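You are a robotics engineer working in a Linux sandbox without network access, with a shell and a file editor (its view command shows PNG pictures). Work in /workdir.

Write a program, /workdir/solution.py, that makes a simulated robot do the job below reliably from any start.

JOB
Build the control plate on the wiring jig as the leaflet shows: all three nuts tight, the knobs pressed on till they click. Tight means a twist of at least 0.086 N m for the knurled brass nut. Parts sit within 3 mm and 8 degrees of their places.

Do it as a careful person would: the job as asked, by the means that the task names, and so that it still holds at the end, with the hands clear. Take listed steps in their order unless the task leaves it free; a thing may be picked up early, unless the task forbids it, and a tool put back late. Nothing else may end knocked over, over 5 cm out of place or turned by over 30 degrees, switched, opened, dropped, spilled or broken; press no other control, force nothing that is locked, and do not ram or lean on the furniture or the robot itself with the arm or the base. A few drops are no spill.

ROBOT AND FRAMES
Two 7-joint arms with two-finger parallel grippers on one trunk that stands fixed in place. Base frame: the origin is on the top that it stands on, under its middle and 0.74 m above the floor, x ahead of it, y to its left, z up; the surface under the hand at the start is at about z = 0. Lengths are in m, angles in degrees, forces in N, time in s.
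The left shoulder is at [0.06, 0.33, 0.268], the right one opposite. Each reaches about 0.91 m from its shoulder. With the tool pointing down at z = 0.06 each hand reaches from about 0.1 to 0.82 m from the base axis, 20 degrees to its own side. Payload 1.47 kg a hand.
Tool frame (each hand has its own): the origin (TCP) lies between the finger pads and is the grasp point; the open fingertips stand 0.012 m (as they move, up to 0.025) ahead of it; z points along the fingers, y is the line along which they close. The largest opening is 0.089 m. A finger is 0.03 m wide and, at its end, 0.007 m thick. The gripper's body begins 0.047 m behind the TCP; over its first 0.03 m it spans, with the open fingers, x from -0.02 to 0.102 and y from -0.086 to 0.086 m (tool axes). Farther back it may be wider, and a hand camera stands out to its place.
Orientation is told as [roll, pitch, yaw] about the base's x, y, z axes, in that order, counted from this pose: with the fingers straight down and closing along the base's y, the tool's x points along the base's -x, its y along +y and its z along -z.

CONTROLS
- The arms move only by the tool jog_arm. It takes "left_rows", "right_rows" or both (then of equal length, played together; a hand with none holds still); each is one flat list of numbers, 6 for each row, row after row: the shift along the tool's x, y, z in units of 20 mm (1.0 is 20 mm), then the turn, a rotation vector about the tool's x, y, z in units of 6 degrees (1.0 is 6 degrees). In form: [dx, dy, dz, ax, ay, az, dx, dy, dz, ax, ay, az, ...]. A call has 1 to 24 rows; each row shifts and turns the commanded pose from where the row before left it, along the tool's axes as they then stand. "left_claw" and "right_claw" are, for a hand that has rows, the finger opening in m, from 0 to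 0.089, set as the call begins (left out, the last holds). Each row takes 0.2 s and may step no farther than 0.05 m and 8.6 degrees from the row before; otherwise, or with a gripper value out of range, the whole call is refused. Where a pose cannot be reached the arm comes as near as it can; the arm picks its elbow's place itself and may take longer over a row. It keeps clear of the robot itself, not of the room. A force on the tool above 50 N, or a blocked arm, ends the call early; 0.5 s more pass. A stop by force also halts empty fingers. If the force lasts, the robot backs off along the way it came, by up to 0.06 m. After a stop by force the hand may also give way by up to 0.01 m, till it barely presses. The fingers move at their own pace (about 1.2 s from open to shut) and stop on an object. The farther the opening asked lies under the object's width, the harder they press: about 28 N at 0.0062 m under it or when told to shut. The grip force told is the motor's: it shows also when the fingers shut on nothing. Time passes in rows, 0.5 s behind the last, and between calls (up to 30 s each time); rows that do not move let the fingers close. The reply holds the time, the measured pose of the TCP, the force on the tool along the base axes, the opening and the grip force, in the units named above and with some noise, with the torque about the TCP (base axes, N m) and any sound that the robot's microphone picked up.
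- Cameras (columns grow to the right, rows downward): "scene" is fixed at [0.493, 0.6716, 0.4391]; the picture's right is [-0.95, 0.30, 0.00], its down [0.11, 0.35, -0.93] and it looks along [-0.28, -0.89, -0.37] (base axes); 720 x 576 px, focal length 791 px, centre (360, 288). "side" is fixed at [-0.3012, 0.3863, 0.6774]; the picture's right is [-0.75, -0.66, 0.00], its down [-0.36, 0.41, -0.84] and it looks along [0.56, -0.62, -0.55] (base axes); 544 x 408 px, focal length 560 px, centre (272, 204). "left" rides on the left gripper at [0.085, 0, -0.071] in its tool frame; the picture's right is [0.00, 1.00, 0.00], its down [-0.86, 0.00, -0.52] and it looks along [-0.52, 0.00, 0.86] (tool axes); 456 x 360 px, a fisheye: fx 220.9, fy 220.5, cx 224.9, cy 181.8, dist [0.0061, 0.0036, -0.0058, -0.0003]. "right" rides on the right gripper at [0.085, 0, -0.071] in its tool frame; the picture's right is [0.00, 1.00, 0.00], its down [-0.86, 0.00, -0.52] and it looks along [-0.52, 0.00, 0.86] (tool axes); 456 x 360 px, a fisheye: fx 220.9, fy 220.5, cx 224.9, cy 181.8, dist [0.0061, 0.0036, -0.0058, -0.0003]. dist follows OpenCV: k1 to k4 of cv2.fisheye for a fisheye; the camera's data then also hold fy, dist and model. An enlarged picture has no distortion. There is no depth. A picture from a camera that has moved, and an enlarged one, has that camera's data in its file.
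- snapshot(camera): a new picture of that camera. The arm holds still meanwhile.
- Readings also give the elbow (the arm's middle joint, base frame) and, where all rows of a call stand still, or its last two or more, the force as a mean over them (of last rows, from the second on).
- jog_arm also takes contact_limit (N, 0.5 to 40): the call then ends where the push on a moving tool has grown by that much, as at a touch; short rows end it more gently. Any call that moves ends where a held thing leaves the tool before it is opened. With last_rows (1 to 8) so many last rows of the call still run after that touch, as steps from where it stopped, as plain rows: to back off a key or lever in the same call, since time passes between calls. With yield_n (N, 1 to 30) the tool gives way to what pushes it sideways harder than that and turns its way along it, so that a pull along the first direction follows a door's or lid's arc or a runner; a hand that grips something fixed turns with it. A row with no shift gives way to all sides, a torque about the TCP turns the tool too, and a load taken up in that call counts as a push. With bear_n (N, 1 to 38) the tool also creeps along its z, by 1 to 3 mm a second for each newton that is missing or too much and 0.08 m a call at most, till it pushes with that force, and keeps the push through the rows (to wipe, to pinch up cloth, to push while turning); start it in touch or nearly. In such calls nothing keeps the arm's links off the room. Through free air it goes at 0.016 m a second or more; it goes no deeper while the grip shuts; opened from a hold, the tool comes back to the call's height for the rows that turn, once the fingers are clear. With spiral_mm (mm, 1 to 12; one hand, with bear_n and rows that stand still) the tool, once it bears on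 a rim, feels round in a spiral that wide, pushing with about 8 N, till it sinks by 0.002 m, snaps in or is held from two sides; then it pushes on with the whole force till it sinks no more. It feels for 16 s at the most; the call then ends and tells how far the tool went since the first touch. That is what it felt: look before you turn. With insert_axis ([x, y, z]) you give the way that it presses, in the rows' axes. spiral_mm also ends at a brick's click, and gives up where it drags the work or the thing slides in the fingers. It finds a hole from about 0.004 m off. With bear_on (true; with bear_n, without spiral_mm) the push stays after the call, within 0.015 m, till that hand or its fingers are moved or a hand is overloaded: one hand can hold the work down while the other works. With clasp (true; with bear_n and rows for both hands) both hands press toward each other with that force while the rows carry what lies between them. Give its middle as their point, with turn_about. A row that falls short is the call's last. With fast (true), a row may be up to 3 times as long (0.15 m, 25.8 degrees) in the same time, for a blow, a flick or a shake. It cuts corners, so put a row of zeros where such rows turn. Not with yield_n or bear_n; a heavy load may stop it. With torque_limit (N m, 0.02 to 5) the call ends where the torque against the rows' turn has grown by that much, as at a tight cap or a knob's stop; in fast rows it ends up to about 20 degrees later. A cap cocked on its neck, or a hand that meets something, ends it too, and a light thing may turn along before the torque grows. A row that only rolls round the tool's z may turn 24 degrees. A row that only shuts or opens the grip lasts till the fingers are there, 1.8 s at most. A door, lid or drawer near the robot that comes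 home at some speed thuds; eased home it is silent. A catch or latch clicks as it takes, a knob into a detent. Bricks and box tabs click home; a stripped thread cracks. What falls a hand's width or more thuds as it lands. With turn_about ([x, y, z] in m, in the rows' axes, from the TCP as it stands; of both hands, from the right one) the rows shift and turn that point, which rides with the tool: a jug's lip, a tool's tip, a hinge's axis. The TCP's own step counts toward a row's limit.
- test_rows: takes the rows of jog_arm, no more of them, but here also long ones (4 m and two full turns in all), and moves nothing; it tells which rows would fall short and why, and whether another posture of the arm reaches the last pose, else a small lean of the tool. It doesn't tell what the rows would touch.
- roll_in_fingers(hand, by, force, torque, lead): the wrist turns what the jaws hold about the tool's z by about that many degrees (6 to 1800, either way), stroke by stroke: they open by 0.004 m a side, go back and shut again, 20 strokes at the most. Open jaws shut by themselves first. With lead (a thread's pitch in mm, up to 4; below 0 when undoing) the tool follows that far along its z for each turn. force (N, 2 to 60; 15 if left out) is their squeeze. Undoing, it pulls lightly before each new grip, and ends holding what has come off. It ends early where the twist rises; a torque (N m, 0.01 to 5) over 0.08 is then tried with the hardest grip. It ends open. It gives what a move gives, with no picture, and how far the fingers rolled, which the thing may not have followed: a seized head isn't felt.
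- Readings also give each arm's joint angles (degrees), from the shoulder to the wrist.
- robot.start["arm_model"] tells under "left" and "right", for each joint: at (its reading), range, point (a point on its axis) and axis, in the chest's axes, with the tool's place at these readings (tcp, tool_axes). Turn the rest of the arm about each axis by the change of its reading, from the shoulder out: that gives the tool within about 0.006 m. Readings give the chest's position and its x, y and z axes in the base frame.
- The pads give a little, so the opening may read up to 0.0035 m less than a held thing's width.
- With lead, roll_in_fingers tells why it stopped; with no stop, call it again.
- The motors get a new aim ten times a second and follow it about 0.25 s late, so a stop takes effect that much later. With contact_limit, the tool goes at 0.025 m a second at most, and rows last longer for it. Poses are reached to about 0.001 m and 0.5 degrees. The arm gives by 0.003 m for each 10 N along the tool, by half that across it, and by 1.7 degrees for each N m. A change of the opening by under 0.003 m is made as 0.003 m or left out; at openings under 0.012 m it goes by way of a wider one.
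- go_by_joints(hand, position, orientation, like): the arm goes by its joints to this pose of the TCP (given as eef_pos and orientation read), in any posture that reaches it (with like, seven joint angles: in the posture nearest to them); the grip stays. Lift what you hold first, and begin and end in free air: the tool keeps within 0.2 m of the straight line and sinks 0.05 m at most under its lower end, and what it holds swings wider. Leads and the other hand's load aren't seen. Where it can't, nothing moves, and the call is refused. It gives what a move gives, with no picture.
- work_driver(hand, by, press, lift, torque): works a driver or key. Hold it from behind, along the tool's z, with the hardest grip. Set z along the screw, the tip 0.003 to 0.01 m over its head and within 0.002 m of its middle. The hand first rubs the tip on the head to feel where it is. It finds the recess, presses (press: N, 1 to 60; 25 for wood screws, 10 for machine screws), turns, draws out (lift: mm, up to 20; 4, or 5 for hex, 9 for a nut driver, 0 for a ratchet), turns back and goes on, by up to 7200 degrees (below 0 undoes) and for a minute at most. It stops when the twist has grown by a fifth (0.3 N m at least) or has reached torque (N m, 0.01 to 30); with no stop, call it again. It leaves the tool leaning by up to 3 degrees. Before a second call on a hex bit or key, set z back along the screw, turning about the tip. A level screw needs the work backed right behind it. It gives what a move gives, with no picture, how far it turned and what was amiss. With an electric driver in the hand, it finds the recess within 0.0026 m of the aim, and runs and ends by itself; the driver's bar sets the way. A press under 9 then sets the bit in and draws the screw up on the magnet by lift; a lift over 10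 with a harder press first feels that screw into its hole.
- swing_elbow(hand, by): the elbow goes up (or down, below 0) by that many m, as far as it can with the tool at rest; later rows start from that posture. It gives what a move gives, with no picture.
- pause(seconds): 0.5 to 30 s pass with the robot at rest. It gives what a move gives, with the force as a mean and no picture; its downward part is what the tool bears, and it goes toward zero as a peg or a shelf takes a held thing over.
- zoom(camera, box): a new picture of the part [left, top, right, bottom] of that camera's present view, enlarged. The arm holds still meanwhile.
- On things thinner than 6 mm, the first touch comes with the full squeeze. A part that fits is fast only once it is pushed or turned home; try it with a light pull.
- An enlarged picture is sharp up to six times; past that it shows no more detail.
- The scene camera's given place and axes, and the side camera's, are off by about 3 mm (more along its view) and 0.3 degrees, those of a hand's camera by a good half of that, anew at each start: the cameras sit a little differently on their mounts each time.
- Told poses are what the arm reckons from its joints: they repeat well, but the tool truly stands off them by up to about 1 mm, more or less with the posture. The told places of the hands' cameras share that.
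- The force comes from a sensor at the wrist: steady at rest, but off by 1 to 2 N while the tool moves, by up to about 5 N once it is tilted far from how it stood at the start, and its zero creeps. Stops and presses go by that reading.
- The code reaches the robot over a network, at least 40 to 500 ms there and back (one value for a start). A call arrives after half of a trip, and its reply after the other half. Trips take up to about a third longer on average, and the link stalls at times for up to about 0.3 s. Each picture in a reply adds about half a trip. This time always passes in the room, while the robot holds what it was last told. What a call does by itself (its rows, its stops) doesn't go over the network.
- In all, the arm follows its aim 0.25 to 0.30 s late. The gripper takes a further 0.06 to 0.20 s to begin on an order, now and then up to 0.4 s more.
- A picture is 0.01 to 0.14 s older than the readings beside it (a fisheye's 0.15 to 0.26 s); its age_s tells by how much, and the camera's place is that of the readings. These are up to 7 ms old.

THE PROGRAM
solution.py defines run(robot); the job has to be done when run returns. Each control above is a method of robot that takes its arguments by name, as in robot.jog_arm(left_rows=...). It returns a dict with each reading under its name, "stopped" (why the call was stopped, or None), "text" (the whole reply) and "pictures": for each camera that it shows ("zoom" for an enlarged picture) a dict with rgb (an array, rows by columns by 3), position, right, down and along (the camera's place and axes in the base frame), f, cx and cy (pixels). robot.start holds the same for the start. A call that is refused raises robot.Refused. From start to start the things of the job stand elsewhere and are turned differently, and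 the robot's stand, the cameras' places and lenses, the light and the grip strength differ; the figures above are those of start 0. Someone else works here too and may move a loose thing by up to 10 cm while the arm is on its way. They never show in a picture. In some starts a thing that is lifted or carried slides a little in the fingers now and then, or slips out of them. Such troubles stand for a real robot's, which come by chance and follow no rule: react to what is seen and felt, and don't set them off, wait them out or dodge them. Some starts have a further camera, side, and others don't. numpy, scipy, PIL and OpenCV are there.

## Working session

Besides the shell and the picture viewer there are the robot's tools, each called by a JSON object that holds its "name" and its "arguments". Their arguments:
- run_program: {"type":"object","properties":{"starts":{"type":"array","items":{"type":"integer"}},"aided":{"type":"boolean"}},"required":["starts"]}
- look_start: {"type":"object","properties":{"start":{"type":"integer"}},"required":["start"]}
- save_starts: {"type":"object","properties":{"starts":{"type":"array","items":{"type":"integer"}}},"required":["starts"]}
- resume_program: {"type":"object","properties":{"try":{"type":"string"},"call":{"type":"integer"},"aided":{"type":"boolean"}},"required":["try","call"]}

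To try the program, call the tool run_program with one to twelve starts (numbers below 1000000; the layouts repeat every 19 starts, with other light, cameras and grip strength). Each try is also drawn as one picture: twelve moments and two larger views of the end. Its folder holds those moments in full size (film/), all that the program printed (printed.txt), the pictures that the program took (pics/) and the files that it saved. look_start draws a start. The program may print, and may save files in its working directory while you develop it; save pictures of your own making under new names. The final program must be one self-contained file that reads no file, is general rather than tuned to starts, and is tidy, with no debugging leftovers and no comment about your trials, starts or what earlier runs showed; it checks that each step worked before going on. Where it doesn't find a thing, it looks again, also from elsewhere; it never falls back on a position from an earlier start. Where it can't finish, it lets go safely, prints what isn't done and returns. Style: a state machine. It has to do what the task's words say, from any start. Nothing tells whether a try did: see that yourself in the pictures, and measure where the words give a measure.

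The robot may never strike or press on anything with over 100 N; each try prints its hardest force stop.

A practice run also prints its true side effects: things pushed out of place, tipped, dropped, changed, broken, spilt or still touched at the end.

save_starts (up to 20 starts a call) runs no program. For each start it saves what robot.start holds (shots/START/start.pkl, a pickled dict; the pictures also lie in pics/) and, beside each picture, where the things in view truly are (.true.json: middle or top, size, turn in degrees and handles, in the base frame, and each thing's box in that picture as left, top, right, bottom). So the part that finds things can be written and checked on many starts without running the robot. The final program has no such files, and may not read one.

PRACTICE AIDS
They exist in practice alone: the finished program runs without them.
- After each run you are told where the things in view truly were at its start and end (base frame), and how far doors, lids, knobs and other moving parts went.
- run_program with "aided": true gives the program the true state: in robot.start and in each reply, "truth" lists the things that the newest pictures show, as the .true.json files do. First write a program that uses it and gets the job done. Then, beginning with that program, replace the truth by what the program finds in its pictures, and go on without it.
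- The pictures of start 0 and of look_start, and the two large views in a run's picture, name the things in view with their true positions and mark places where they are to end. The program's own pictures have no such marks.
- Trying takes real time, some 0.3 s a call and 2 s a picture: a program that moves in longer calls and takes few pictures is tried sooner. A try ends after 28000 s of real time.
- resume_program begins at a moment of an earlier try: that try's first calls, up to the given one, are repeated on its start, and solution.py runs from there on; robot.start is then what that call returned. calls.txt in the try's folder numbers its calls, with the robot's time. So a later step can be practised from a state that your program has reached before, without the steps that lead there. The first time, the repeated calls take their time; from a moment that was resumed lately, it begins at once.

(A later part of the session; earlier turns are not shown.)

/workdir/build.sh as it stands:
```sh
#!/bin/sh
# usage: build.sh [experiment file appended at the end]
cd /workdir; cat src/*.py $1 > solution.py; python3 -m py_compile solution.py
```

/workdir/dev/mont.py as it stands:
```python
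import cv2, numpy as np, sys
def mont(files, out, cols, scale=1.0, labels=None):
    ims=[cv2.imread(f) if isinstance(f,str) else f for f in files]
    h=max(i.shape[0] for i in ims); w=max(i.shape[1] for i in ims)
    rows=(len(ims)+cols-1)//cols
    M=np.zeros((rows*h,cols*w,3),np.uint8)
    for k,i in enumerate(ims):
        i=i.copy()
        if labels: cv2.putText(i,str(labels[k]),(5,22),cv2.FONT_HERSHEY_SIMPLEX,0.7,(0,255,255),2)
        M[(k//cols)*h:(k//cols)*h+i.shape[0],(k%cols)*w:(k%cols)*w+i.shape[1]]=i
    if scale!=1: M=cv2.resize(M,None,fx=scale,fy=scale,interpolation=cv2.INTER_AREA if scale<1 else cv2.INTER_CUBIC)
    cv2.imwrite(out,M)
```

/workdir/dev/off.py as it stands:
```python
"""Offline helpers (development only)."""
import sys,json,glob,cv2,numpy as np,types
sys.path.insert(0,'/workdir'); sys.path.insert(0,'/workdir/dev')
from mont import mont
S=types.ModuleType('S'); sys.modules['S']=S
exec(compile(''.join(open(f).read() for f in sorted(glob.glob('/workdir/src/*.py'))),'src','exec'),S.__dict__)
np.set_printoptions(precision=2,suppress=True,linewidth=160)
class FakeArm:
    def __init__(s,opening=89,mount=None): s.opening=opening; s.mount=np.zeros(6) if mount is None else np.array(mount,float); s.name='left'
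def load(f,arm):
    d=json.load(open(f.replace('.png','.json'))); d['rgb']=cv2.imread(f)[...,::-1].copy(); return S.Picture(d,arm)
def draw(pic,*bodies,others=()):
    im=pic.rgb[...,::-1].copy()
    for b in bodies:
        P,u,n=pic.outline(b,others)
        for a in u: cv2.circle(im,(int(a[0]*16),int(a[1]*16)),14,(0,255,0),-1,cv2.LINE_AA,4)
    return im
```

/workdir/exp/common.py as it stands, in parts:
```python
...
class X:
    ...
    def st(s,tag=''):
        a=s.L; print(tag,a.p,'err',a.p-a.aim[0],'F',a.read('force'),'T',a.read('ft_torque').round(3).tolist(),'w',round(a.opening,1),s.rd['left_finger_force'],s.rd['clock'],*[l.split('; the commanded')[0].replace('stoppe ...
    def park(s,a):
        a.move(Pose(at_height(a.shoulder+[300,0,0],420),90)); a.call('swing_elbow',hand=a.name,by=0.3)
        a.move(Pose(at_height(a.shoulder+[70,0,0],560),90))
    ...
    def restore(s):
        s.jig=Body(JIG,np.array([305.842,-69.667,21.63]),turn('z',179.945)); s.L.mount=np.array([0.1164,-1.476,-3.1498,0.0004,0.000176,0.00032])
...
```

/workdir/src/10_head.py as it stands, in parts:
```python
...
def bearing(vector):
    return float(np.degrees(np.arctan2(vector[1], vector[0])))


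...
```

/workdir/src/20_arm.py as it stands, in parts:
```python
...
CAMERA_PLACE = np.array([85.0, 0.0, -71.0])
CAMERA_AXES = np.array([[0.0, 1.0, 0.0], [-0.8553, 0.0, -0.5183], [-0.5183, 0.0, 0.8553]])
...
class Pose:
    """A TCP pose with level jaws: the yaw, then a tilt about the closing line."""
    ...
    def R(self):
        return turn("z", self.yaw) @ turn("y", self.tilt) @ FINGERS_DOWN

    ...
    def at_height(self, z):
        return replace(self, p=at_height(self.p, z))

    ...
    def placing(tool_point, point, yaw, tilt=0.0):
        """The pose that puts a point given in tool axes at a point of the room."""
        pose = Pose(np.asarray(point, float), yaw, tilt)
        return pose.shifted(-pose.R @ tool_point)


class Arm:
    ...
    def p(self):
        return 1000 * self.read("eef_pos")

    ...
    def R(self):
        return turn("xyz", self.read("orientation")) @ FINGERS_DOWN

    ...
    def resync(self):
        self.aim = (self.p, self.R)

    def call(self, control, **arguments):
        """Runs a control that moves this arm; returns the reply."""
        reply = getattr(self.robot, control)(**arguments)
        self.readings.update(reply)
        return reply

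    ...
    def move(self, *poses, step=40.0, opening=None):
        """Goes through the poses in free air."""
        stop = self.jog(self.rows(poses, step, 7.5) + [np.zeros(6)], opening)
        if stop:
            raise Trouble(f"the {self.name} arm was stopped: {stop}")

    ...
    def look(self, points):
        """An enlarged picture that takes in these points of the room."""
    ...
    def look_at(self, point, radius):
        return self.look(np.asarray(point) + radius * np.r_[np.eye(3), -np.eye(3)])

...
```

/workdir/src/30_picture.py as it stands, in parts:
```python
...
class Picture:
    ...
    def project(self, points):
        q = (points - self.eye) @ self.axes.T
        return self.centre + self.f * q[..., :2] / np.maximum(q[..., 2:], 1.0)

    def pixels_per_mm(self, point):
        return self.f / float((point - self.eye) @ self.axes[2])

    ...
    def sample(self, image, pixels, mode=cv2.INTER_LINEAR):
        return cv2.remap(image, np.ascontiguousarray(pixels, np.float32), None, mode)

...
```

{"name": "resume_program", "arguments": {"try": "015_start0", "call": 145, "aided": true}}

```text
start 0: the program crashed; ended at 393 s after 21 calls; force stops 0; side effects: none; picture: runs/016_start0/film.png
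truly, at the start (base frame, m): control pot middle [0.162, -0.144, 0.017], turned 150.0 degrees; control pot middle [0.438, 0.035, 0.017], turned 178.0 degrees; control pot middle [0.362, 0.151, 0.017], turned 81.0 degrees; control plate middle [0.387, -0.115, 0.015], turned -85.0 degrees; knurled brass nut middle [0.18, -0.25, 0.024], turned 91.0 degrees; black dome knob middle [0.416, -0.124, 0.009], turned -134.0 degrees; knurled brass nut middle [0.229, -0.249, 0.024], turned 91.0 degrees; black dome knob middle [0.46, -0.348, 0.009], turned -23.0 degrees; knurled brass nut middle [0.279, -0.249, 0.024], turned 91.0 degrees; black dome knob middle [0.18, -0.089, 0.009], turned 29.0 degrees; control plate leaflet middle [0.603, -0.174, 0.133], turned -88.0 degrees; plate rest middle [0.387, -0.115, 0.007], turned -85.0 degrees; knob board middle [0.23, -0.277, 0.013], turned -89.0 degrees; pole piece middle [0.394, 0.296, 0.021], turned -90.0 degrees; pole piece middle [0.362, 0.296, 0.021], turned -90.0 degrees; pole piece middle [0.33, 0.296, 0.021], turned -90.0 degrees
truly, at the end (base frame, m): control pot middle [0.299, -0.025, 0.03], turned -88.0 degrees; control pot middle [0.3, -0.071, 0.03], turned -91.0 degrees; control pot middle [0.301, -0.115, 0.03], turned -90.0 degrees; control plate middle [0.305, -0.07, 0.028], turned -89.0 degrees; knurled brass nut middle [0.18, -0.25, 0.024], turned 91.0 degrees; black dome knob middle [0.416, -0.124, 0.009], turned -134.0 degrees; knurled brass nut middle [0.229, -0.249, 0.024], turned 91.0 degrees; black dome knob middle [0.46, -0.348, 0.009], turned -23.0 degrees; knurled brass nut middle [0.305, -0.071, 0.033], turned 152.0 degrees; black dome knob middle [0.305, -0.071, 0.046], turned 18.0 degrees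; plate rest middle [0.387, -0.115, 0.007], turned -85.0 degrees; knob board middle [0.23, -0.277, 0.013], turned -89.0 degrees; control plate leaflet middle [0.603, -0.174, 0.133], turned -88.0 degrees; pole piece middle [0.394, 0.296, 0.021], turned -90.0 degrees; drilled pole block middle [0.33, 0.32, 0.009], turned -90.0 degrees
knob [180.99 -88.42   0.12] 0.7640038728713989 0.8247291726955189
at [180.8 -88.3  30.3] err [-0.19  0.12 -0.1 ] F [ 0.  -0.5 -0.2] T [0.09, -0.01, 0.0] w 29.6 0.0 368.2
grip [180.8 -88.2  30.4] err [-0.19  0.22 -0.  ] F [ 0.1 -0.4 -0.1] T [0.09, -0.01, 0.0] w 18.7 28.0 369.7
held [ 0.22 -0.14 30.28]
lift [181.2 -88.5 109.9] err [ 0.21 -0.08 -0.1 ] F [-0.4 -0.5 -0.4] T [0.09, -0.07, 0.0] w 18.7 28.1 371.0
inhand [ 0.33 -0.97 30.06] [-0.18  0.48] 0.8965777117893918
stem [304.72 -70.35  12.94] 0.8804276290477359
miss [ 0.25 -0.08  0.24]
down [304.1 -70.3  68.3] err [0.17 0.02 0.  ] F [-0.2 -0.5  0.2] T [0.13, -0.03, 0.0] w 18.7 27.8 380.5 row 6 (left hand): touch
bottom z 38.24326029300505
bear6 [304.2 -70.4  68.2] err [0. 0. 0.] F [-1.4  1.2  4.4] T [0.18, -0.01, 0.0] w 18.7 27.9 382.4
bottom z 38.14273064316581
bear12 [304.3 -70.5  68.2] err [0. 0. 0.] F [-3.2  4.4 11.1] T [0.23, 0.02, 0.01] w 18.7 28.1 384.3
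bottom z 38.14273064316581
bear20 [304.4 -70.7  67.8] err [0. 0. 0.] F [-4.   7.5 19.1] T [0.29, 0.05, -0.01] w 18.7 28.0 386.2
bottom z 37.74702429556737
bear30 [304.6 -73.4  57.2] err [0. 0. 0.] F [-5.2  5.1 22.8] T [0.25, 0.13, 0.01] w 17.9 26.3 388.1 heard: snap
bottom z 27.14835824454716
bear38 [305.  -74.3  55. ] err [0. 0. 0.] F [-8.  10.9 38.6] T [0.46, 0.28, 0.0] w 17.9 26.8 389.9
bottom z 24.947645497715456
Traceback (most recent call last):
  File "solution.py", line 596, in run
    L.grip(30); L.move(L.pose.at_height(85)); v=L.look_at(at_height(L.p,42),25)
                ~~~~~~^^^^^^^^^^^^^^^^^^^^^^
  File "solution.py", line 188, in move
    raise Trouble(f"the {self.name} arm was stopped: {stop}")
<run_path>.Trouble: the left arm was stopped: fell short
```

```bash
cd /workdir; head -c 2600 runs/016_start0/printed.txt
```

```text
knob [180.99 -88.42   0.12] 0.7640038728713989 0.8247291726955189
at [180.8 -88.3  30.3] err [-0.19  0.12 -0.1 ] F [ 0.  -0.5 -0.2] T [0.09, -0.01, 0.0] w 29.6 0.0 368.2
grip [180.8 -88.2  30.4] err [-0.19  0.22 -0.  ] F [ 0.1 -0.4 -0.1] T [0.09, -0.01, 0.0] w 18.7 28.0 369.7
held [ 0.22 -0.14 30.28]
lift [181.2 -88.5 109.9] err [ 0.21 -0.08 -0.1 ] F [-0.4 -0.5 -0.4] T [0.09, -0.07, 0.0] w 18.7 28.1 371.0
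inhand [ 0.33 -0.97 30.06] [-0.18  0.48] 0.8965777117893918
stem [304.72 -70.35  12.94] 0.8804276290477359
miss [ 0.25 -0.08  0.24]
down [304.1 -70.3  68.3] err [0.17 0.02 0.  ] F [-0.2 -0.5  0.2] T [0.13, -0.03, 0.0] w 18.7 27.8 380.5 row 6 (left hand): touch
bottom z 38.24326029300505
bear6 [304.2 -70.4  68.2] err [0. 0. 0.] F [-1.4  1.2  4.4] T [0.18, -0.01, 0.0] w 18.7 27.9 382.4
bottom z 38.14273064316581
bear12 [304.3 -70.5  68.2] err [0. 0. 0.] F [-3.2  4.4 11.1] T [0.23, 0.02, 0.01] w 18.7 28.1 384.3
bottom z 38.14273064316581
bear20 [304.4 -70.7  67.8] err [0. 0. 0.] F [-4.   7.5 19.1] T [0.29, 0.05, -0.01] w 18.7 28.0 386.2
bottom z 37.74702429556737
bear30 [304.6 -73.4  57.2] err [0. 0. 0.] F [-5.2  5.1 22.8] T [0.25, 0.13, 0.01] w 17.9 26.3 388.1 heard: snap
bottom z 27.14835824454716
bear38 [305.  -74.3  55. ] err [0. 0. 0.] F [-8.  10.9 38.6] T [0.46, 0.28, 0.0] w 17.9 26.8 389.9
bottom z 24.947645497715456
Traceback (most recent call last):
  File "solution.py", line 596, in run
    L.grip(30); L.move(L.pose.at_height(85)); v=L.look_at(at_height(L.p,42),25)
                ~~~~~~^^^^^^^^^^^^^^^^^^^^^^
  File "solution.py", line 188, in move
    raise Trouble(f"the {self.name} arm was stopped: {stop}")
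<run_path>.Trouble: the left arm was stopped: fell short
```

```bash
cd /workdir && cat > exp/e3.py <<'E'
def run(robot):
    x=X(robot); x.restore(); L=x.L
    v=robot.zoom(camera='left',box=[150,150,300,300]); print([t for t in v.get('truth',[]) if 'nut' in t['name']][:1])
    for T in (0.11,0.15,0.2,0.3,0.5,0.8):
        r=L.call('roll_in_fingers',hand='left',by=90,force=15,torque=T,lead=0.8); L.resync(); x.st(f'roll{T}')
        v=robot.zoom(camera='left',box=[150,150,300,300]); print([(t['name'],t['yaw'],t['centre']) for t in v.get('truth',[]) if t['centre'][1]>-0.08 and t['centre'][1]<-0.06])
E
cat exp/common.py exp/e3.py > /tmp/e.py; ./build.sh /tmp/e.py
```

```text
(no output)
```

{"name": "resume_program", "arguments": {"try": "015_start0", "call": 145, "aided": true}}

```text
start 0: the program ran to its end; ended at 431 s after 13 calls; force stops 0; side effects: none; picture: runs/017_start0/film.png
truly, at the start (base frame, m): control pot middle [0.162, -0.144, 0.017], turned 150.0 degrees; control pot middle [0.438, 0.035, 0.017], turned 178.0 degrees; control pot middle [0.362, 0.151, 0.017], turned 81.0 degrees; control plate middle [0.387, -0.115, 0.015], turned -85.0 degrees; knurled brass nut middle [0.18, -0.25, 0.024], turned 91.0 degrees; black dome knob middle [0.416, -0.124, 0.009], turned -134.0 degrees; knurled brass nut middle [0.229, -0.249, 0.024], turned 91.0 degrees; black dome knob middle [0.46, -0.348, 0.009], turned -23.0 degrees; knurled brass nut middle [0.279, -0.249, 0.024], turned 91.0 degrees; black dome knob middle [0.18, -0.089, 0.009], turned 29.0 degrees; control plate leaflet middle [0.603, -0.174, 0.133], turned -88.0 degrees; plate rest middle [0.387, -0.115, 0.007], turned -85.0 degrees; knob board middle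 [0.23, -0.277, 0.013], turned -89.0 degrees; pole piece middle [0.394, 0.296, 0.021], turned -90.0 degrees; pole piece middle [0.362, 0.296, 0.021], turned -90.0 degrees; pole piece middle [0.33, 0.296, 0.021], turned -90.0 degrees
truly, at the end (base frame, m): control pot middle [0.299, -0.025, 0.03], turned -89.0 degrees; control pot middle [0.298, -0.07, 0.03], turned -94.0 degrees; control pot middle [0.297, -0.115, 0.03], turned -89.0 degrees; control plate middle [0.303, -0.07, 0.028], turned -92.0 degrees; knurled brass nut middle [0.18, -0.25, 0.024], turned 91.0 degrees; black dome knob middle [0.416, -0.124, 0.009], turned -134.0 degrees; knurled brass nut middle [0.229, -0.249, 0.024], turned 91.0 degrees; black dome knob middle [0.46, -0.348, 0.009], turned -23.0 degrees; knurled brass nut middle [0.303, -0.071, 0.033], turned 128.0 degrees; black dome knob middle [0.18, -0.089, 0.009], turned 29.0 degrees; plate rest middle [0.387, -0.115, 0.007], turned -85.0 degrees; knob board middle [0.23, -0.277, 0.013], turned -89.0 degrees; control plate leaflet middle [0.603, -0.174, 0.133], turned -88.0 degrees; drilled pole block middle [0.33, 0.32, 0.009], turned -90.0 degrees
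[{'name': 'knurled brass nut', 'centre': [0.18, -0.25, 0.024], 'size': [0.017, 0.016, 0.006], 'yaw': 91.0, 'tilt': 0, 'foot_top_z': [0.021, 0.027]}]
roll0.11 [304.3 -70.   54.9] err [0. 0. 0.] F [-0.2 -0.3 -0.4] T [0.06, -0.05, 0.0] w 26.1 0.0 372.4 fingers rolled: 1.0 strokes: 2 stopped: the twist at the wrist rose to the torque asked for
[('control pot', -89.0, [0.298, -0.07, 0.03]), ('control plate', -87.0, [0.304, -0.07, 0.028]), ('knurled brass nut', 148.0, [0.303, -0.07, 0.033])]
roll0.15 [304.1 -70.5  55. ] err [0. 0. 0.] F [-0.2 -0.7 -0.6] T [0.12, -0.04, -0.01] w 26.5 0.1 385.6 fingers rolled: 10.0 strokes: 2 stopped: the twist at the wrist rose to the torque asked for
[('control pot', -91.0, [0.297, -0.07, 0.03]), ('control plate', -89.0, [0.303, -0.07, 0.028]), ('knurled brass nut', 142.0, [0.302, -0.07, 0.033])]
roll0.2 [304.  -70.7  55. ] err [0. 0. 0.] F [-0.3 -0.6 -0.5] T [0.12, -0.06, 0.0] w 25.7 0.1 398.2 fingers rolled: 7.0 strokes: 2 stopped: the twist at the wrist rose to the torque asked for
[('control pot', -91.0, [0.298, -0.07, 0.03]), ('control plate', -89.0, [0.303, -0.07, 0.028]), ('knurled brass nut', 131.0, [0.303, -0.07, 0.033])]
roll0.3 [302.5 -71.5  55.2] err [0. 0. 0.] F [ 0.1 -0.5 -0.5] T [0.1, 0.0, 0.0] w 26.1 0.0 407.4 fingers rolled: 90.0 strokes: 2
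[('control pot', -94.0, [0.298, -0.07, 0.03]), ('control plate', -92.0, [0.303, -0.07, 0.028]), ('knurled brass nut', 129.0, [0.303, -0.071, 0.033])]
roll0.5 [302.1 -70.1  55.3] err [0. 0. 0.] F [ 0.1 -0.6 -0.6] T [0.12, 0.0, -0.01] w 26.5 0.1 415.9 fingers rolled: 90.0 strokes: 2
[('control pot', -94.0, [0.298, -0.07, 0.03]), ('control plate', -92.0, [0.303, -0.07, 0.028]), ('knurled brass nut', 128.0, [0.303, -0.071, 0.033])]
roll0.8 [302.3 -70.2  55.2] err [0. 0. 0.] F [-0.1 -0.4 -0.4] T [0.08, -0.03, 0.0] w 25.7 0.0 430.3 fingers rolled: 90.0 strokes: 2
[('control pot', -94.0, [0.298, -0.07, 0.03]), ('control plate', -92.0, [0.303, -0.07, 0.028]), ('knurled brass nut', 128.0, [0.303, -0.071, 0.033])]
```

```bash
cd /workdir
cat > exp/e1.py <<'E'
def run(robot):
    x=X(robot); L=x.L; x.park(x.R)
    for y in (190,-10,-210,-410):
        L.move(Pose.placing(CAMERA_PLACE,[290,np.clip(y,-150,130),450],0,12),opening=0)
        for xx in (100,280,460):
            L.look([[xx+a,y+b,0] for a in(-115,115) for b in(-115,115)])
E
cat exp/common.py exp/e1.py > /tmp/e.py; ./build.sh /tmp/e.py
```

```text
(no output)
```

{"name": "run_program", "arguments": {"starts": [1,2,3,4,6,9,11,12,13,15]}}

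```text
start 1: the program ran to its end; ended at 15 s after 19 calls; force stops 0; side effects: none; picture: runs/018_start1/film.png
truly, at the start (base frame, m): control pot middle [0.378, 0.194, 0.017], turned 52.0 degrees; control pot middle [0.274, 0.169, 0.017], turned 87.0 degrees; control pot middle [0.104, 0.114, 0.017], turned -168.0 degrees; control plate middle [0.4, -0.093, 0.015], turned -82.0 degrees; knurled brass nut middle [0.178, -0.247, 0.024], turned 87.0 degrees; black dome knob middle [0.227, -0.285, 0.023], turned -147.0 degrees; knurled brass nut middle [0.228, -0.25, 0.024], turned 87.0 degrees; black dome knob middle [0.428, 0.036, 0.009], turned 29.0 degrees; knurled brass nut middle [0.278, -0.252, 0.024], turned 87.0 degrees; black dome knob middle [0.246, -0.135, 0.009], turned 102.0 degrees; control plate leaflet middle [0.61, -0.045, 0.133], turned -94.0 degrees; plate rest middle [0.4, -0.093, 0.007], turned -82.0 degrees; pole piece middle [0.394, 0.296, 0.021], turned -90.0 degrees; knob board middle [0.226, -0.278, 0.013], turned -93.0 degrees; pole piece middle [0.362, 0.296, 0.021], turned -90.0 degrees; pole piece middle [0.33, 0.296, 0.021], turned -90.0 degrees
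truly, at the end (base frame, m): control pot middle [0.378, 0.194, 0.017], turned 52.0 degrees; control pot middle [0.274, 0.169, 0.017], turned 87.0 degrees; control pot middle [0.104, 0.114, 0.017], turned -168.0 degrees; control plate middle [0.4, -0.093, 0.015], turned -82.0 degrees; knurled brass nut middle [0.178, -0.247, 0.024], turned 87.0 degrees; black dome knob middle [0.227, -0.285, 0.023], turned -147.0 degrees; knurled brass nut middle [0.228, -0.25, 0.024], turned 87.0 degrees; black dome knob middle [0.428, 0.036, 0.009], turned 29.0 degrees; knurled brass nut middle [0.278, -0.252, 0.024], turned 87.0 degrees; black dome knob middle [0.246, -0.135, 0.009], turned 102.0 degrees; plate rest middle [0.4, -0.093, 0.007], turned -82.0 degrees; control plate leaflet middle [0.61, -0.045, 0.133], turned -94.0 degrees; knob board middle [0.226, -0.278, 0.013], turned -93.0 degrees

start 2: the program ran to its end; ended at 14 s after 19 calls; force stops 0; side effects: none; picture: runs/018_start2/film.png
truly, at the start (base frame, m): control pot middle [0.189, 0.064, 0.017], turned 96.0 degrees; control pot middle [0.28, 0.113, 0.017], turned -38.0 degrees; control pot middle [0.351, 0.098, 0.017], turned 17.0 degrees; control plate middle [0.401, -0.08, 0.015], turned -97.0 degrees; knurled brass nut middle [0.21, -0.218, 0.024], turned 62.0 degrees; black dome knob middle [0.415, -0.391, 0.009], turned 142.0 degrees; knurled brass nut middle [0.254, -0.242, 0.024], turned 62.0 degrees; black dome knob middle [0.168, -0.081, 0.009], turned -66.0 degrees; knurled brass nut middle [0.297, -0.266, 0.024], turned 62.0 degrees; black dome knob middle [0.422, 0.011, 0.009], turned 149.0 degrees; control plate leaflet middle [0.583, -0.059, 0.133],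 turned -91.0 degrees; plate rest middle [0.401, -0.08, 0.007], turned -97.0 degrees; pole piece middle [0.394, 0.296, 0.021], turned -90.0 degrees; pole piece middle [0.362, 0.296, 0.021], turned -90.0 degrees; knob board middle [0.24, -0.267, 0.013], turned -118.0 degrees; pole piece middle [0.33, 0.296, 0.021], turned -90.0 degrees
truly, at the end (base frame, m): control pot middle [0.189, 0.064, 0.017], turned 96.0 degrees; control pot middle [0.28, 0.113, 0.017], turned -38.0 degrees; control pot middle [0.351, 0.098, 0.017], turned 17.0 degrees; control plate middle [0.401, -0.08, 0.015], turned -97.0 degrees; knurled brass nut middle [0.21, -0.218, 0.024], turned 62.0 degrees; black dome knob middle [0.415, -0.391, 0.009], turned 142.0 degrees; knurled brass nut middle [0.254, -0.242, 0.024], turned 62.0 degrees; black dome knob middle [0.168, -0.081, 0.009], turned -66.0 degrees; knurled brass nut middle [0.297, -0.266, 0.024], turned 62.0 degrees; black dome knob middle [0.422, 0.011, 0.009], turned 149.0 degrees; control plate leaflet middle [0.583, -0.059, 0.133], turned -91.0 degrees; plate rest middle [0.401, -0.08, 0.007], turned -97.0 degrees; knob board middle [0.24, -0.267, 0.013], turned -118.0 degrees

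start 3: the program ran to its end; ended at 16 s after 19 calls; force stops 0; side effects: none; picture: runs/018_start3/film.png
truly, at the start (base frame, m): control pot middle [0.285, 0.051, 0.017], turned 150.0 degrees; control pot middle [0.294, 0.17, 0.017], turned 45.0 degrees; control pot middle [0.386, 0.171, 0.017], turned -154.0 degrees; control plate middle [0.41, -0.025, 0.015], turned -67.0 degrees; knurled brass nut middle [0.296, -0.284, 0.024], turned 92.0 degrees; black dome knob middle [0.183, -0.271, 0.009], turned 71.0 degrees; knurled brass nut middle [0.346, -0.283, 0.024], turned 92.0 degrees; black dome knob middle [0.376, 0.064, 0.009], turned 150.0 degrees; knurled brass nut middle [0.396, -0.282, 0.024], turned 92.0 degrees; black dome knob middle [0.37, -0.042, 0.009], turned -160.0 degrees; knob board middle [0.347, -0.311, 0.013], turned -88.0 degrees; control plate leaflet middle [0.596, -0.051, 0.133], turned -95.0 degrees; plate rest middle [0.41, -0.024, 0.007], turned -67.0 degrees; pole piece middle [0.394, 0.296, 0.021], turned -90.0 degrees; pole piece middle [0.362, 0.296, 0.021], turned -90.0 degrees; pole piece middle [0.33, 0.296, 0.021], turned -90.0 degrees
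truly, at the end (base frame, m): control pot middle [0.285, 0.051, 0.017], turned 150.0 degrees; control pot middle [0.294, 0.17, 0.017], turned 45.0 degrees; control pot middle [0.386, 0.171, 0.017], turned -154.0 degrees; control plate middle [0.41, -0.025, 0.015], turned -67.0 degrees; knurled brass nut middle [0.296, -0.284, 0.024], turned 92.0 degrees; black dome knob middle [0.183, -0.271, 0.009], turned 71.0 degrees; knurled brass nut middle [0.346, -0.283, 0.024], turned 92.0 degrees; black dome knob middle [0.376, 0.064, 0.009], turned 150.0 degrees; knurled brass nut middle [0.396, -0.282, 0.024], turned 92.0 degrees; black dome knob middle [0.37, -0.042, 0.009], turned -160.0 degrees; control plate leaflet middle [0.596, -0.051, 0.133], turned -95.0 degrees; plate rest middle [0.41, -0.024, 0.007], turned -67.0 degrees; knob board middle [0.347, -0.311, 0.013], turned -88.0 degrees

start 4: the program ran to its end; ended at 16 s after 19 calls; force stops 0; side effects: none; picture: runs/018_start4/film.png
truly, at the start (base frame, m): control pot middle [0.268, 0.165, 0.017], turned -82.0 degrees; control pot middle [0.172, -0.018, 0.017], turned 83.0 degrees; control pot middle [0.248, -0.062, 0.017], turned 180.0 degrees; control plate middle [0.416, -0.038, 0.015], turned -104.0 degrees; knurled brass nut middle [0.281, -0.227, 0.024], turned 60.0 degrees; black dome knob middle [0.348, -0.315, 0.023], turned -63.0 degrees; knurled brass nut middle [0.324, -0.253, 0.024], turned 60.0 degrees; black dome knob middle [0.392, 0.097, 0.009], turned -61.0 degrees; knurled brass nut middle [0.368, -0.278, 0.024], turned 60.0 degrees; black dome knob middle [0.465, -0.33, 0.009], turned -113.0 degrees; control plate leaflet middle [0.584, -0.088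, 0.133], turned -89.0 degrees; plate rest middle [0.416, -0.038, 0.007], turned -104.0 degrees; pole piece middle [0.394, 0.296, 0.021], turned -90.0 degrees; knob board middle [0.31, -0.277, 0.013], turned -120.0 degrees; pole piece middle [0.362, 0.296, 0.021], turned -90.0 degrees; pole piece middle [0.33, 0.296, 0.021], turned -90.0 degrees
truly, at the end (base frame, m): control pot middle [0.268, 0.165, 0.017], turned -82.0 degrees; control pot middle [0.172, -0.018, 0.017], turned 83.0 degrees; control pot middle [0.248, -0.062, 0.017], turned 180.0 degrees; control plate middle [0.416, -0.038, 0.015], turned -104.0 degrees; knurled brass nut middle [0.281, -0.227, 0.024], turned 60.0 degrees; black dome knob middle [0.348, -0.315, 0.023], turned -63.0 degrees; knurled brass nut middle [0.324, -0.253, 0.024], turned 60.0 degrees; black dome knob middle [0.392, 0.097, 0.009], turned -61.0 degrees; knurled brass nut middle [0.368, -0.278, 0.024], turned 60.0 degrees; black dome knob middle [0.465, -0.33, 0.009], turned -113.0 degrees; control plate leaflet middle [0.584, -0.088, 0.133], turned -89.0 degrees; plate rest middle [0.416, -0.038, 0.007], turned -104.0 degrees; knob board middle [0.31, -0.277, 0.013], turned -120.0 degrees

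start 6: the program ran to its end; ended at 19 s after 19 calls; force stops 0; side effects: none; picture: runs/018_start6/film.png
truly, at the start (base frame, m): control pot middle [0.285, 0.074, 0.017], turned 142.0 degrees; control pot middle [0.364, -0.004, 0.017], turned 34.0 degrees; control pot middle [0.305, 0.18, 0.017], turned -45.0 degrees; control plate middle [0.441, -0.017, 0.015], turned -94.0 degrees; knurled brass nut middle [0.302, -0.305, 0.024], turned 115.0 degrees; black dome knob middle [0.476, -0.144, 0.009], turned -98.0 degrees; knurled brass nut middle [0.347, -0.284, 0.024], turned 115.0 degrees; black dome knob middle [0.199, -0.231, 0.009], turned 141.0 degrees; knurled brass nut middle [0.392, -0.263, 0.024], turned 115.0 degrees; black dome knob middle [0.372, -0.083, 0.009], turned -41.0 degrees; knob board middle [0.359, -0.309, 0.013], turned -65.0 degrees; control plate leaflet middle [0.606, -0.095, 0.133], turned -89.0 degrees; plate rest middle [0.441, -0.017, 0.007], turned -94.0 degrees; pole piece middle [0.394, 0.296, 0.021], turned -90.0 degrees; pole piece middle [0.362, 0.296, 0.021], turned -90.0 degrees; pole piece middle [0.33, 0.296, 0.021], turned -90.0 degrees
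truly, at the end (base frame, m): control pot middle [0.285, 0.074, 0.017], turned 142.0 degrees; control pot middle [0.364, -0.004, 0.017], turned 34.0 degrees; control pot middle [0.305, 0.18, 0.017], turned -45.0 degrees; control plate middle [0.441, -0.017, 0.015], turned -94.0 degrees; knurled brass nut middle [0.302, -0.305, 0.024], turned 115.0 degrees; black dome knob middle [0.476, -0.144, 0.009], turned -98.0 degrees; knurled brass nut middle [0.347, -0.284, 0.024], turned 115.0 degrees; black dome knob middle [0.199, -0.231, 0.009], turned 141.0 degrees; knurled brass nut middle [0.392, -0.263, 0.024], turned 115.0 degrees; black dome knob middle [0.372, -0.083, 0.009], turned -41.0 degrees; control plate leaflet middle [0.606, -0.095, 0.133], turned -89.0 degrees; knob board middle [0.359, -0.309, 0.013], turned -65.0 degrees; plate rest middle [0.441, -0.017, 0.007], turned -94.0 degrees

start 9: the program ran to its end; ended at 17 s after 19 calls; force stops 0; side effects: none; picture: runs/018_start9/film.png
truly, at the start (base frame, m): control pot middle [0.379, 0.071, 0.017], turned 33.0 degrees; control pot middle [0.038, -0.108, 0.017], turned -110.0 degrees; control pot middle [0.192, -0.279, 0.017], turned -154.0 degrees; control plate middle [0.392, -0.138, 0.015], turned -98.0 degrees; knurled brass nut middle [0.336, -0.373, 0.024], turned 86.0 degrees; black dome knob middle [0.419, -0.441, 0.023], turned 4.0 degrees; knurled brass nut middle [0.386, -0.377, 0.024], turned 86.0 degrees; black dome knob middle [0.326, -0.282, 0.009], turned -163.0 degrees; knurled brass nut middle [0.436, -0.38, 0.024], turned 86.0 degrees; black dome knob middle [0.238, -0.41, 0.009], turned -159.0 degrees; control plate leaflet middle [0.591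, -0.099, 0.133], turned -88.0 degrees; plate rest middle [0.392, -0.138, 0.007], turned -98.0 degrees; knob board middle [0.384, -0.404, 0.013], turned -94.0 degrees; pole piece middle [0.394, 0.196, 0.021], turned -90.0 degrees; pole piece middle [0.362, 0.196, 0.021], turned -90.0 degrees; pole piece middle [0.33, 0.196, 0.021], turned -90.0 degrees
truly, at the end (base frame, m): control pot middle [0.379, 0.071, 0.017], turned 33.0 degrees; control pot middle [0.038, -0.108, 0.017], turned -110.0 degrees; control pot middle [0.192, -0.279, 0.017], turned -154.0 degrees; control plate middle [0.392, -0.138, 0.015], turned -98.0 degrees; knurled brass nut middle [0.336, -0.373, 0.024], turned 86.0 degrees; black dome knob middle [0.419, -0.441, 0.023], turned 4.0 degrees; knurled brass nut middle [0.386, -0.377, 0.024], turned 86.0 degrees; black dome knob middle [0.326, -0.282, 0.009], turned -163.0 degrees; knurled brass nut middle [0.436, -0.38, 0.024], turned 86.0 degrees; black dome knob middle [0.238, -0.41, 0.009], turned -159.0 degrees; plate rest middle [0.392, -0.138, 0.007], turned -98.0 degrees; control plate leaflet middle [0.591, -0.099, 0.133], turned -88.0 degrees; knob board middle [0.384, -0.404, 0.013], turned -94.0 degrees

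start 11: the program ran to its end; ended at 15 s after 19 calls; force stops 0; side effects: none; picture: runs/018_start11/film.png
truly, at the start (base frame, m): control pot middle [0.139, -0.075, 0.017], turned -179.0 degrees; control pot middle [0.255, 0.007, 0.017], turned 103.0 degrees; control pot middle [0.304, 0.178, 0.017], turned 70.0 degrees; control plate middle [0.355, -0.063, 0.015], turned -77.0 degrees; knurled brass nut middle [0.226, -0.271, 0.024], turned 90.0 degrees; black dome knob middle [0.295, -0.315, 0.023], turned 70.0 degrees; knurled brass nut middle [0.276, -0.271, 0.024], turned 90.0 degrees; black dome knob middle [0.372, 0.082, 0.009], turned 163.0 degrees; knurled brass nut middle [0.326, -0.271, 0.024], turned 90.0 degrees; black dome knob middle [0.334, -0.422, 0.009], turned 34.0 degrees; control plate leaflet middle [0.571, -0.058, 0.133], turned -92.0 degrees; plate rest middle [0.355, -0.063, 0.007], turned -77.0 degrees; knob board middle [0.275, -0.299, 0.013], turned -90.0 degrees; pole piece middle [0.344, 0.246, 0.021], turned -90.0 degrees; pole piece middle [0.312, 0.246, 0.021], turned -90.0 degrees; pole piece middle [0.28, 0.246, 0.021], turned -90.0 degrees
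truly, at the end (base frame, m): control pot middle [0.139, -0.075, 0.017], turned -179.0 degrees; control pot middle [0.255, 0.007, 0.017], turned 103.0 degrees; control pot middle [0.304, 0.178, 0.017], turned 70.0 degrees; control plate middle [0.355, -0.063, 0.015], turned -77.0 degrees; knurled brass nut middle [0.226, -0.271, 0.024], turned 90.0 degrees; black dome knob middle [0.295, -0.315, 0.023], turned 70.0 degrees; knurled brass nut middle [0.276, -0.271, 0.024], turned 90.0 degrees; black dome knob middle [0.372, 0.082, 0.009], turned 163.0 degrees; knurled brass nut middle [0.326, -0.271, 0.024], turned 90.0 degrees; black dome knob middle [0.334, -0.422, 0.009], turned 34.0 degrees; control plate leaflet middle [0.571, -0.058, 0.133], turned -92.0 degrees; plate rest middle [0.355, -0.063, 0.007], turned -77.0 degrees; knob board middle [0.275, -0.299, 0.013], turned -90.0 degrees

start 12: the program ran to its end; ended at 15 s after 19 calls; force stops 0; side effects: none; picture: runs/018_start12/film.png
truly, at the start (base frame, m): control pot middle [0.325, 0.09, 0.017], turned 7.0 degrees; control pot middle [0.383, 0.102, 0.017], turned -142.0 degrees; control pot middle [0.125, -0.127, 0.017], turned -35.0 degrees; control plate middle [0.346, -0.091, 0.015], turned -92.0 degrees; knurled brass nut middle [0.265, -0.302, 0.024], turned 118.0 degrees; black dome knob middle [0.306, -0.069, 0.009], turned -67.0 degrees; knurled brass nut middle [0.309, -0.279, 0.024], turned 118.0 degrees; black dome knob middle [0.186, -0.331, 0.009], turned -110.0 degrees; knurled brass nut middle [0.353, -0.256, 0.024], turned 118.0 degrees; black dome knob middle [0.271, -0.245, 0.009], turned -172.0 degrees; control plate leaflet middle [0.542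, -0.022, 0.133], turned -89.0 degrees; plate rest middle [0.346, -0.091, 0.007], turned -92.0 degrees; knob board middle [0.322, -0.304, 0.013], turned -62.0 degrees; pole piece middle [0.344, 0.296, 0.021], turned -90.0 degrees; pole piece middle [0.312, 0.296, 0.021], turned -90.0 degrees
truly, at the end (base frame, m): control pot middle [0.325, 0.09, 0.017], turned 7.0 degrees; control pot middle [0.383, 0.102, 0.017], turned -142.0 degrees; control pot middle [0.125, -0.127, 0.017], turned -35.0 degrees; control plate middle [0.346, -0.091, 0.015], turned -92.0 degrees; knurled brass nut middle [0.265, -0.302, 0.024], turned 118.0 degrees; black dome knob middle [0.306, -0.069, 0.009], turned -67.0 degrees; knurled brass nut middle [0.309, -0.279, 0.024], turned 118.0 degrees; black dome knob middle [0.186, -0.331, 0.009], turned -110.0 degrees; knurled brass nut middle [0.353, -0.256, 0.024], turned 118.0 degrees; black dome knob middle [0.271, -0.245, 0.009], turned -172.0 degrees; control plate leaflet middle [0.542, -0.022, 0.133], turned -89.0 degrees; plate rest middle [0.346, -0.091, 0.007], turned -92.0 degrees; knob board middle [0.322, -0.304, 0.013], turned -62.0 degrees

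start 13: the program ran to its end; ended at 23 s after 19 calls; force stops 0; side effects: none; picture: runs/018_start13/film.png
truly, at the start (base frame, m): control pot middle [0.262, -0.067, 0.017], turned 171.0 degrees; control pot middle [0.156, 0.061, 0.017], turned 49.0 degrees; control pot middle [0.086, 0.077, 0.017], turned 72.0 degrees; control plate middle [0.32, -0.07, 0.015], turned -90.0 degrees; knurled brass nut middle [0.257, -0.226, 0.024], turned 69.0 degrees; black dome knob middle [0.113, -0.164, 0.009], turned -136.0 degrees; knurled brass nut middle [0.303, -0.245, 0.024], turned 69.0 degrees; black dome knob middle [0.37, -0.082, 0.009], turned -3.0 degrees; knurled brass nut middle [0.35, -0.263, 0.024], turned 69.0 degrees; black dome knob middle [0.253, -0.131, 0.009], turned 122.0 degrees; control plate leaflet middle [0.521, -0.08, 0.133], turned -88.0 degrees; plate rest middle [0.32, -0.07, 0.007], turned -90.0 degrees; knob board middle [0.293, -0.271, 0.013], turned -111.0 degrees; pole piece middle [0.294, 0.296, 0.021], turned -90.0 degrees; pole piece middle [0.262, 0.296, 0.021], turned -90.0 degrees
truly, at the end (base frame, m): control pot middle [0.262, -0.067, 0.017], turned 171.0 degrees; control pot middle [0.156, 0.061, 0.017], turned 49.0 degrees; control pot middle [0.086, 0.077, 0.017], turned 72.0 degrees; control plate middle [0.32, -0.07, 0.015], turned -90.0 degrees; knurled brass nut middle [0.257, -0.226, 0.024], turned 69.0 degrees; black dome knob middle [0.113, -0.164, 0.009], turned -136.0 degrees; knurled brass nut middle [0.303, -0.245, 0.024], turned 69.0 degrees; black dome knob middle [0.37, -0.082, 0.009], turned -3.0 degrees; knurled brass nut middle [0.35, -0.263, 0.024], turned 69.0 degrees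; black dome knob middle [0.253, -0.131, 0.009], turned 122.0 degrees; control plate leaflet middle [0.521, -0.08, 0.133], turned -88.0 degrees; plate rest middle [0.32, -0.07, 0.007], turned -90.0 degrees; knob board middle [0.293, -0.271, 0.013], turned -111.0 degrees

start 15: the program ran to its end; ended at 20 s after 19 calls; force stops 0; side effects: none; picture: runs/018_start15/film.png
truly, at the start (base frame, m): control pot middle [0.316, 0.084, 0.017], turned -82.0 degrees; control pot middle [0.092, 0.018, 0.017], turned 70.0 degrees; control pot middle [0.33, 0.175, 0.017], turned 27.0 degrees; control plate middle [0.381, -0.039, 0.015], turned -82.0 degrees; knurled brass nut middle [0.217, -0.306, 0.024], turned 94.0 degrees; black dome knob middle [0.378, -0.039, 0.026], turned 160.0 degrees; knurled brass nut middle [0.267, -0.303, 0.024], turned 94.0 degrees; black dome knob middle [0.124, -0.217, 0.009], turned 147.0 degrees; knurled brass nut middle [0.317, -0.3, 0.024], turned 94.0 degrees; black dome knob middle [0.407, -0.269, 0.009], turned -127.0 degrees; control plate leaflet middle [0.541, -0.038, 0.133], turned -89.0 degrees; knob board middle [0.269, -0.331, 0.013], turned -86.0 degrees; plate rest middle [0.381, -0.039, 0.007], turned -82.0 degrees; pole piece middle [0.344, 0.246, 0.021], turned -90.0 degrees; pole piece middle [0.312, 0.246, 0.021], turned -90.0 degrees; pole piece middle [0.344, 0.294, 0.021], turned -90.0 degrees
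truly, at the end (base frame, m): control pot middle [0.316, 0.084, 0.017], turned -82.0 degrees; control pot middle [0.092, 0.018, 0.017], turned 70.0 degrees; control pot middle [0.33, 0.175, 0.017], turned 27.0 degrees; control plate middle [0.381, -0.039, 0.015], turned -82.0 degrees; knurled brass nut middle [0.217, -0.306, 0.024], turned 94.0 degrees; black dome knob middle [0.378, -0.039, 0.026], turned 160.0 degrees; knurled brass nut middle [0.267, -0.303, 0.024], turned 94.0 degrees; black dome knob middle [0.124, -0.217, 0.009], turned 147.0 degrees; knurled brass nut middle [0.317, -0.3, 0.024], turned 94.0 degrees; black dome knob middle [0.407, -0.269, 0.009], turned -127.0 degrees; control plate leaflet middle [0.541, -0.038, 0.133], turned -89.0 degrees; plate rest middle [0.381, -0.039, 0.007], turned -82.0 degrees; knob board middle [0.269, -0.331, 0.013], turned -86.0 degrees
```

```bash
ls /workdir/runs
```

```text
002_start0
003_start0
004_start0
005_start0
006_start0
007_start0
008_start13
009_start0
010_start0
011_start0
012_start0
013_start0
014_start0
015_start0
016_start0
017_start0
018_start1
018_start11
018_start12
018_start13
018_start15
018_start2
018_start3
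018_start4
018_start6
018_start9
```

```bash
cd /workdir
cat > /tmp/t2.py <<'E'
import sys; sys.path.insert(0,'/workdir/dev')
from off import *
out=[];Ls=[]
for s in (1,2,3,4,6,9,11,12,13,15):
    arm=FakeArm(0); V=[load(f,arm) for f in sorted(glob.glob(f'/workdir/runs/018_start{s}/pics/*_zoom.png'))]
    X,Y=np.meshgrid(np.arange(-20,600,1.),np.arange(-550,330,1.),indexing='ij'); P=np.stack([X,Y,0*X+10],-1)
    M=np.zeros(X.shape+(3,),np.uint8); W=np.zeros(X.shape)
    for v in V:
        u=v.project(P); w=np.minimum(u,455-u).min(-1); im=v.sample(v.rgb,u); k=w>W; M[k]=im[k]; W[k]=w[k]
    out.append(M[...,::-1].copy()); Ls.append(s); print(s,[round(v.pixels_per_mm(np.array([290,0,0])),1) for v in V[:3]],[int(np.median(v.rgb)) for v in V])
mont(out[:9],'/workdir/view/m1.png',3,.55,Ls)
E
python3 /tmp/t2.py
```

```text
1 [1.3, 1.7, 2.0] [117, 130, 108, 118, 116, 93, 112, 93, 91, 87, 87, 78]
2 [1.3, 1.7, 2.0] [139, 136, 123, 138, 116, 111, 124, 99, 102, 100, 106, 98]
3 [1.3, 1.7, 2.0] [141, 138, 142, 160, 155, 127, 147, 126, 109, 112, 109, 105]
4 [1.3, 1.7, 2.0] [137, 149, 128, 145, 131, 106, 127, 110, 99, 109, 103, 88]
6 [1.3, 1.7, 2.0] [153, 148, 148, 153, 132, 119, 150, 131, 109, 105, 111, 101]
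9 [1.3, 1.7, 2.0] [157, 149, 139, 149, 152, 151, 156, 135, 138, 123, 130, 118]
11 [1.3, 1.7, 2.0] [138, 137, 133, 142, 146, 134, 136, 138, 108, 112, 113, 105]
12 [1.3, 1.7, 2.0] [132, 145, 127, 136, 142, 128, 127, 116, 96, 112, 102, 89]
13 [1.3, 1.7, 2.0] [110, 119, 93, 99, 117, 105, 108, 98, 86, 88, 90, 79]
15 [1.3, 1.7, 2.0] [148, 144, 131, 154, 146, 141, 139, 121, 110, 118, 118, 116]
```

View /workdir/view/m1.png

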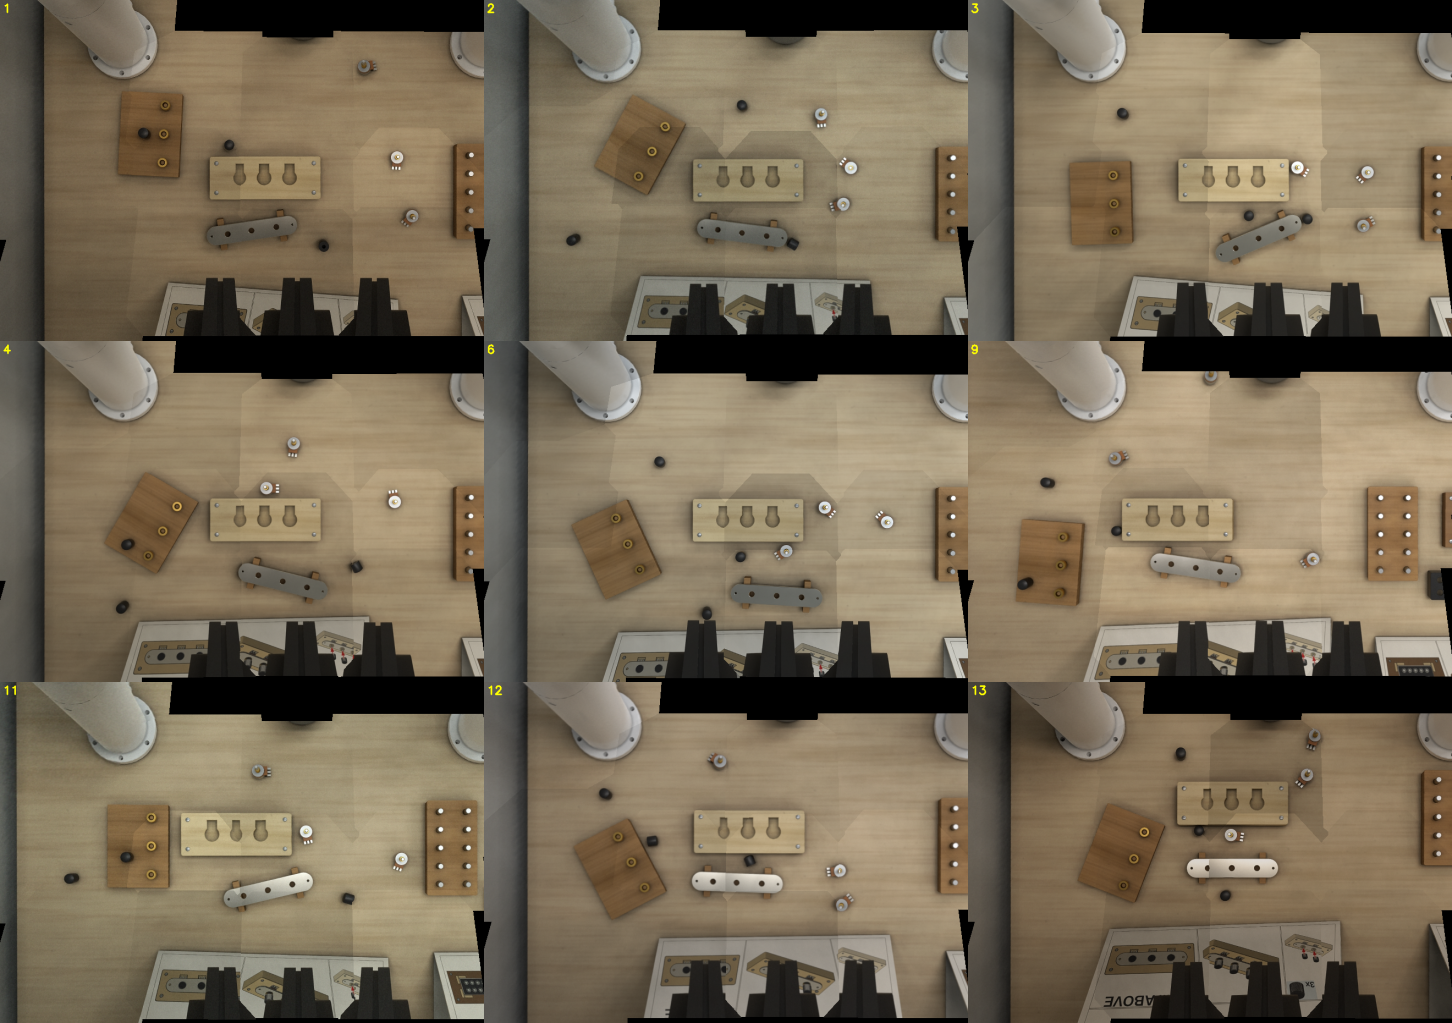

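```bash
cd /workdir && cat > exp/e1.py <<'E'
def run(robot):
    x=X(robot); L=x.L; x.park(x.R)
    one=robot.start['left_eef_pos'][0]>0.5
    K=[(428,36),(246,-135)] if one else [(306,-69),(271,-245)]
    for c in K:
        c=at_height(c,9)
        for yaw,tilt in ((120,28),(30,0),(210,0)):
            po=Pose(c,yaw,tilt); po=Pose.placing(CAMERA_PLACE,c-190*po.R@CAMERA_AXES[2],yaw,tilt)
            L.move(po,opening=28); L.look_at(c,20)
    if one:
        sc=robot.start['pictures']['scene']
        for yaw in (bearing(sc['along'])+90,bearing(sc['along'])+180):
            L.move(Pose(np.array([300,-50,60.]),yaw),opening=28); q=(L.p+[0,0,110])/1000-sc['position']; z=q@sc['along']; u=np.array([sc['cx']+sc['f']*q@sc['right']/z,sc['cy']+sc['f']*q@sc['down']/z]); r=0.17*sc['f']/z
            robot.zoom(camera='scene',box=[u[0]-r,max(u[1]-r,0),u[0]+r,u[1]+r]); print(L.p.tolist(),yaw)
E
cat exp/common.py exp/e1.py > /tmp/e.py; ./build.sh /tmp/e.py
```

```text
(no output)
```

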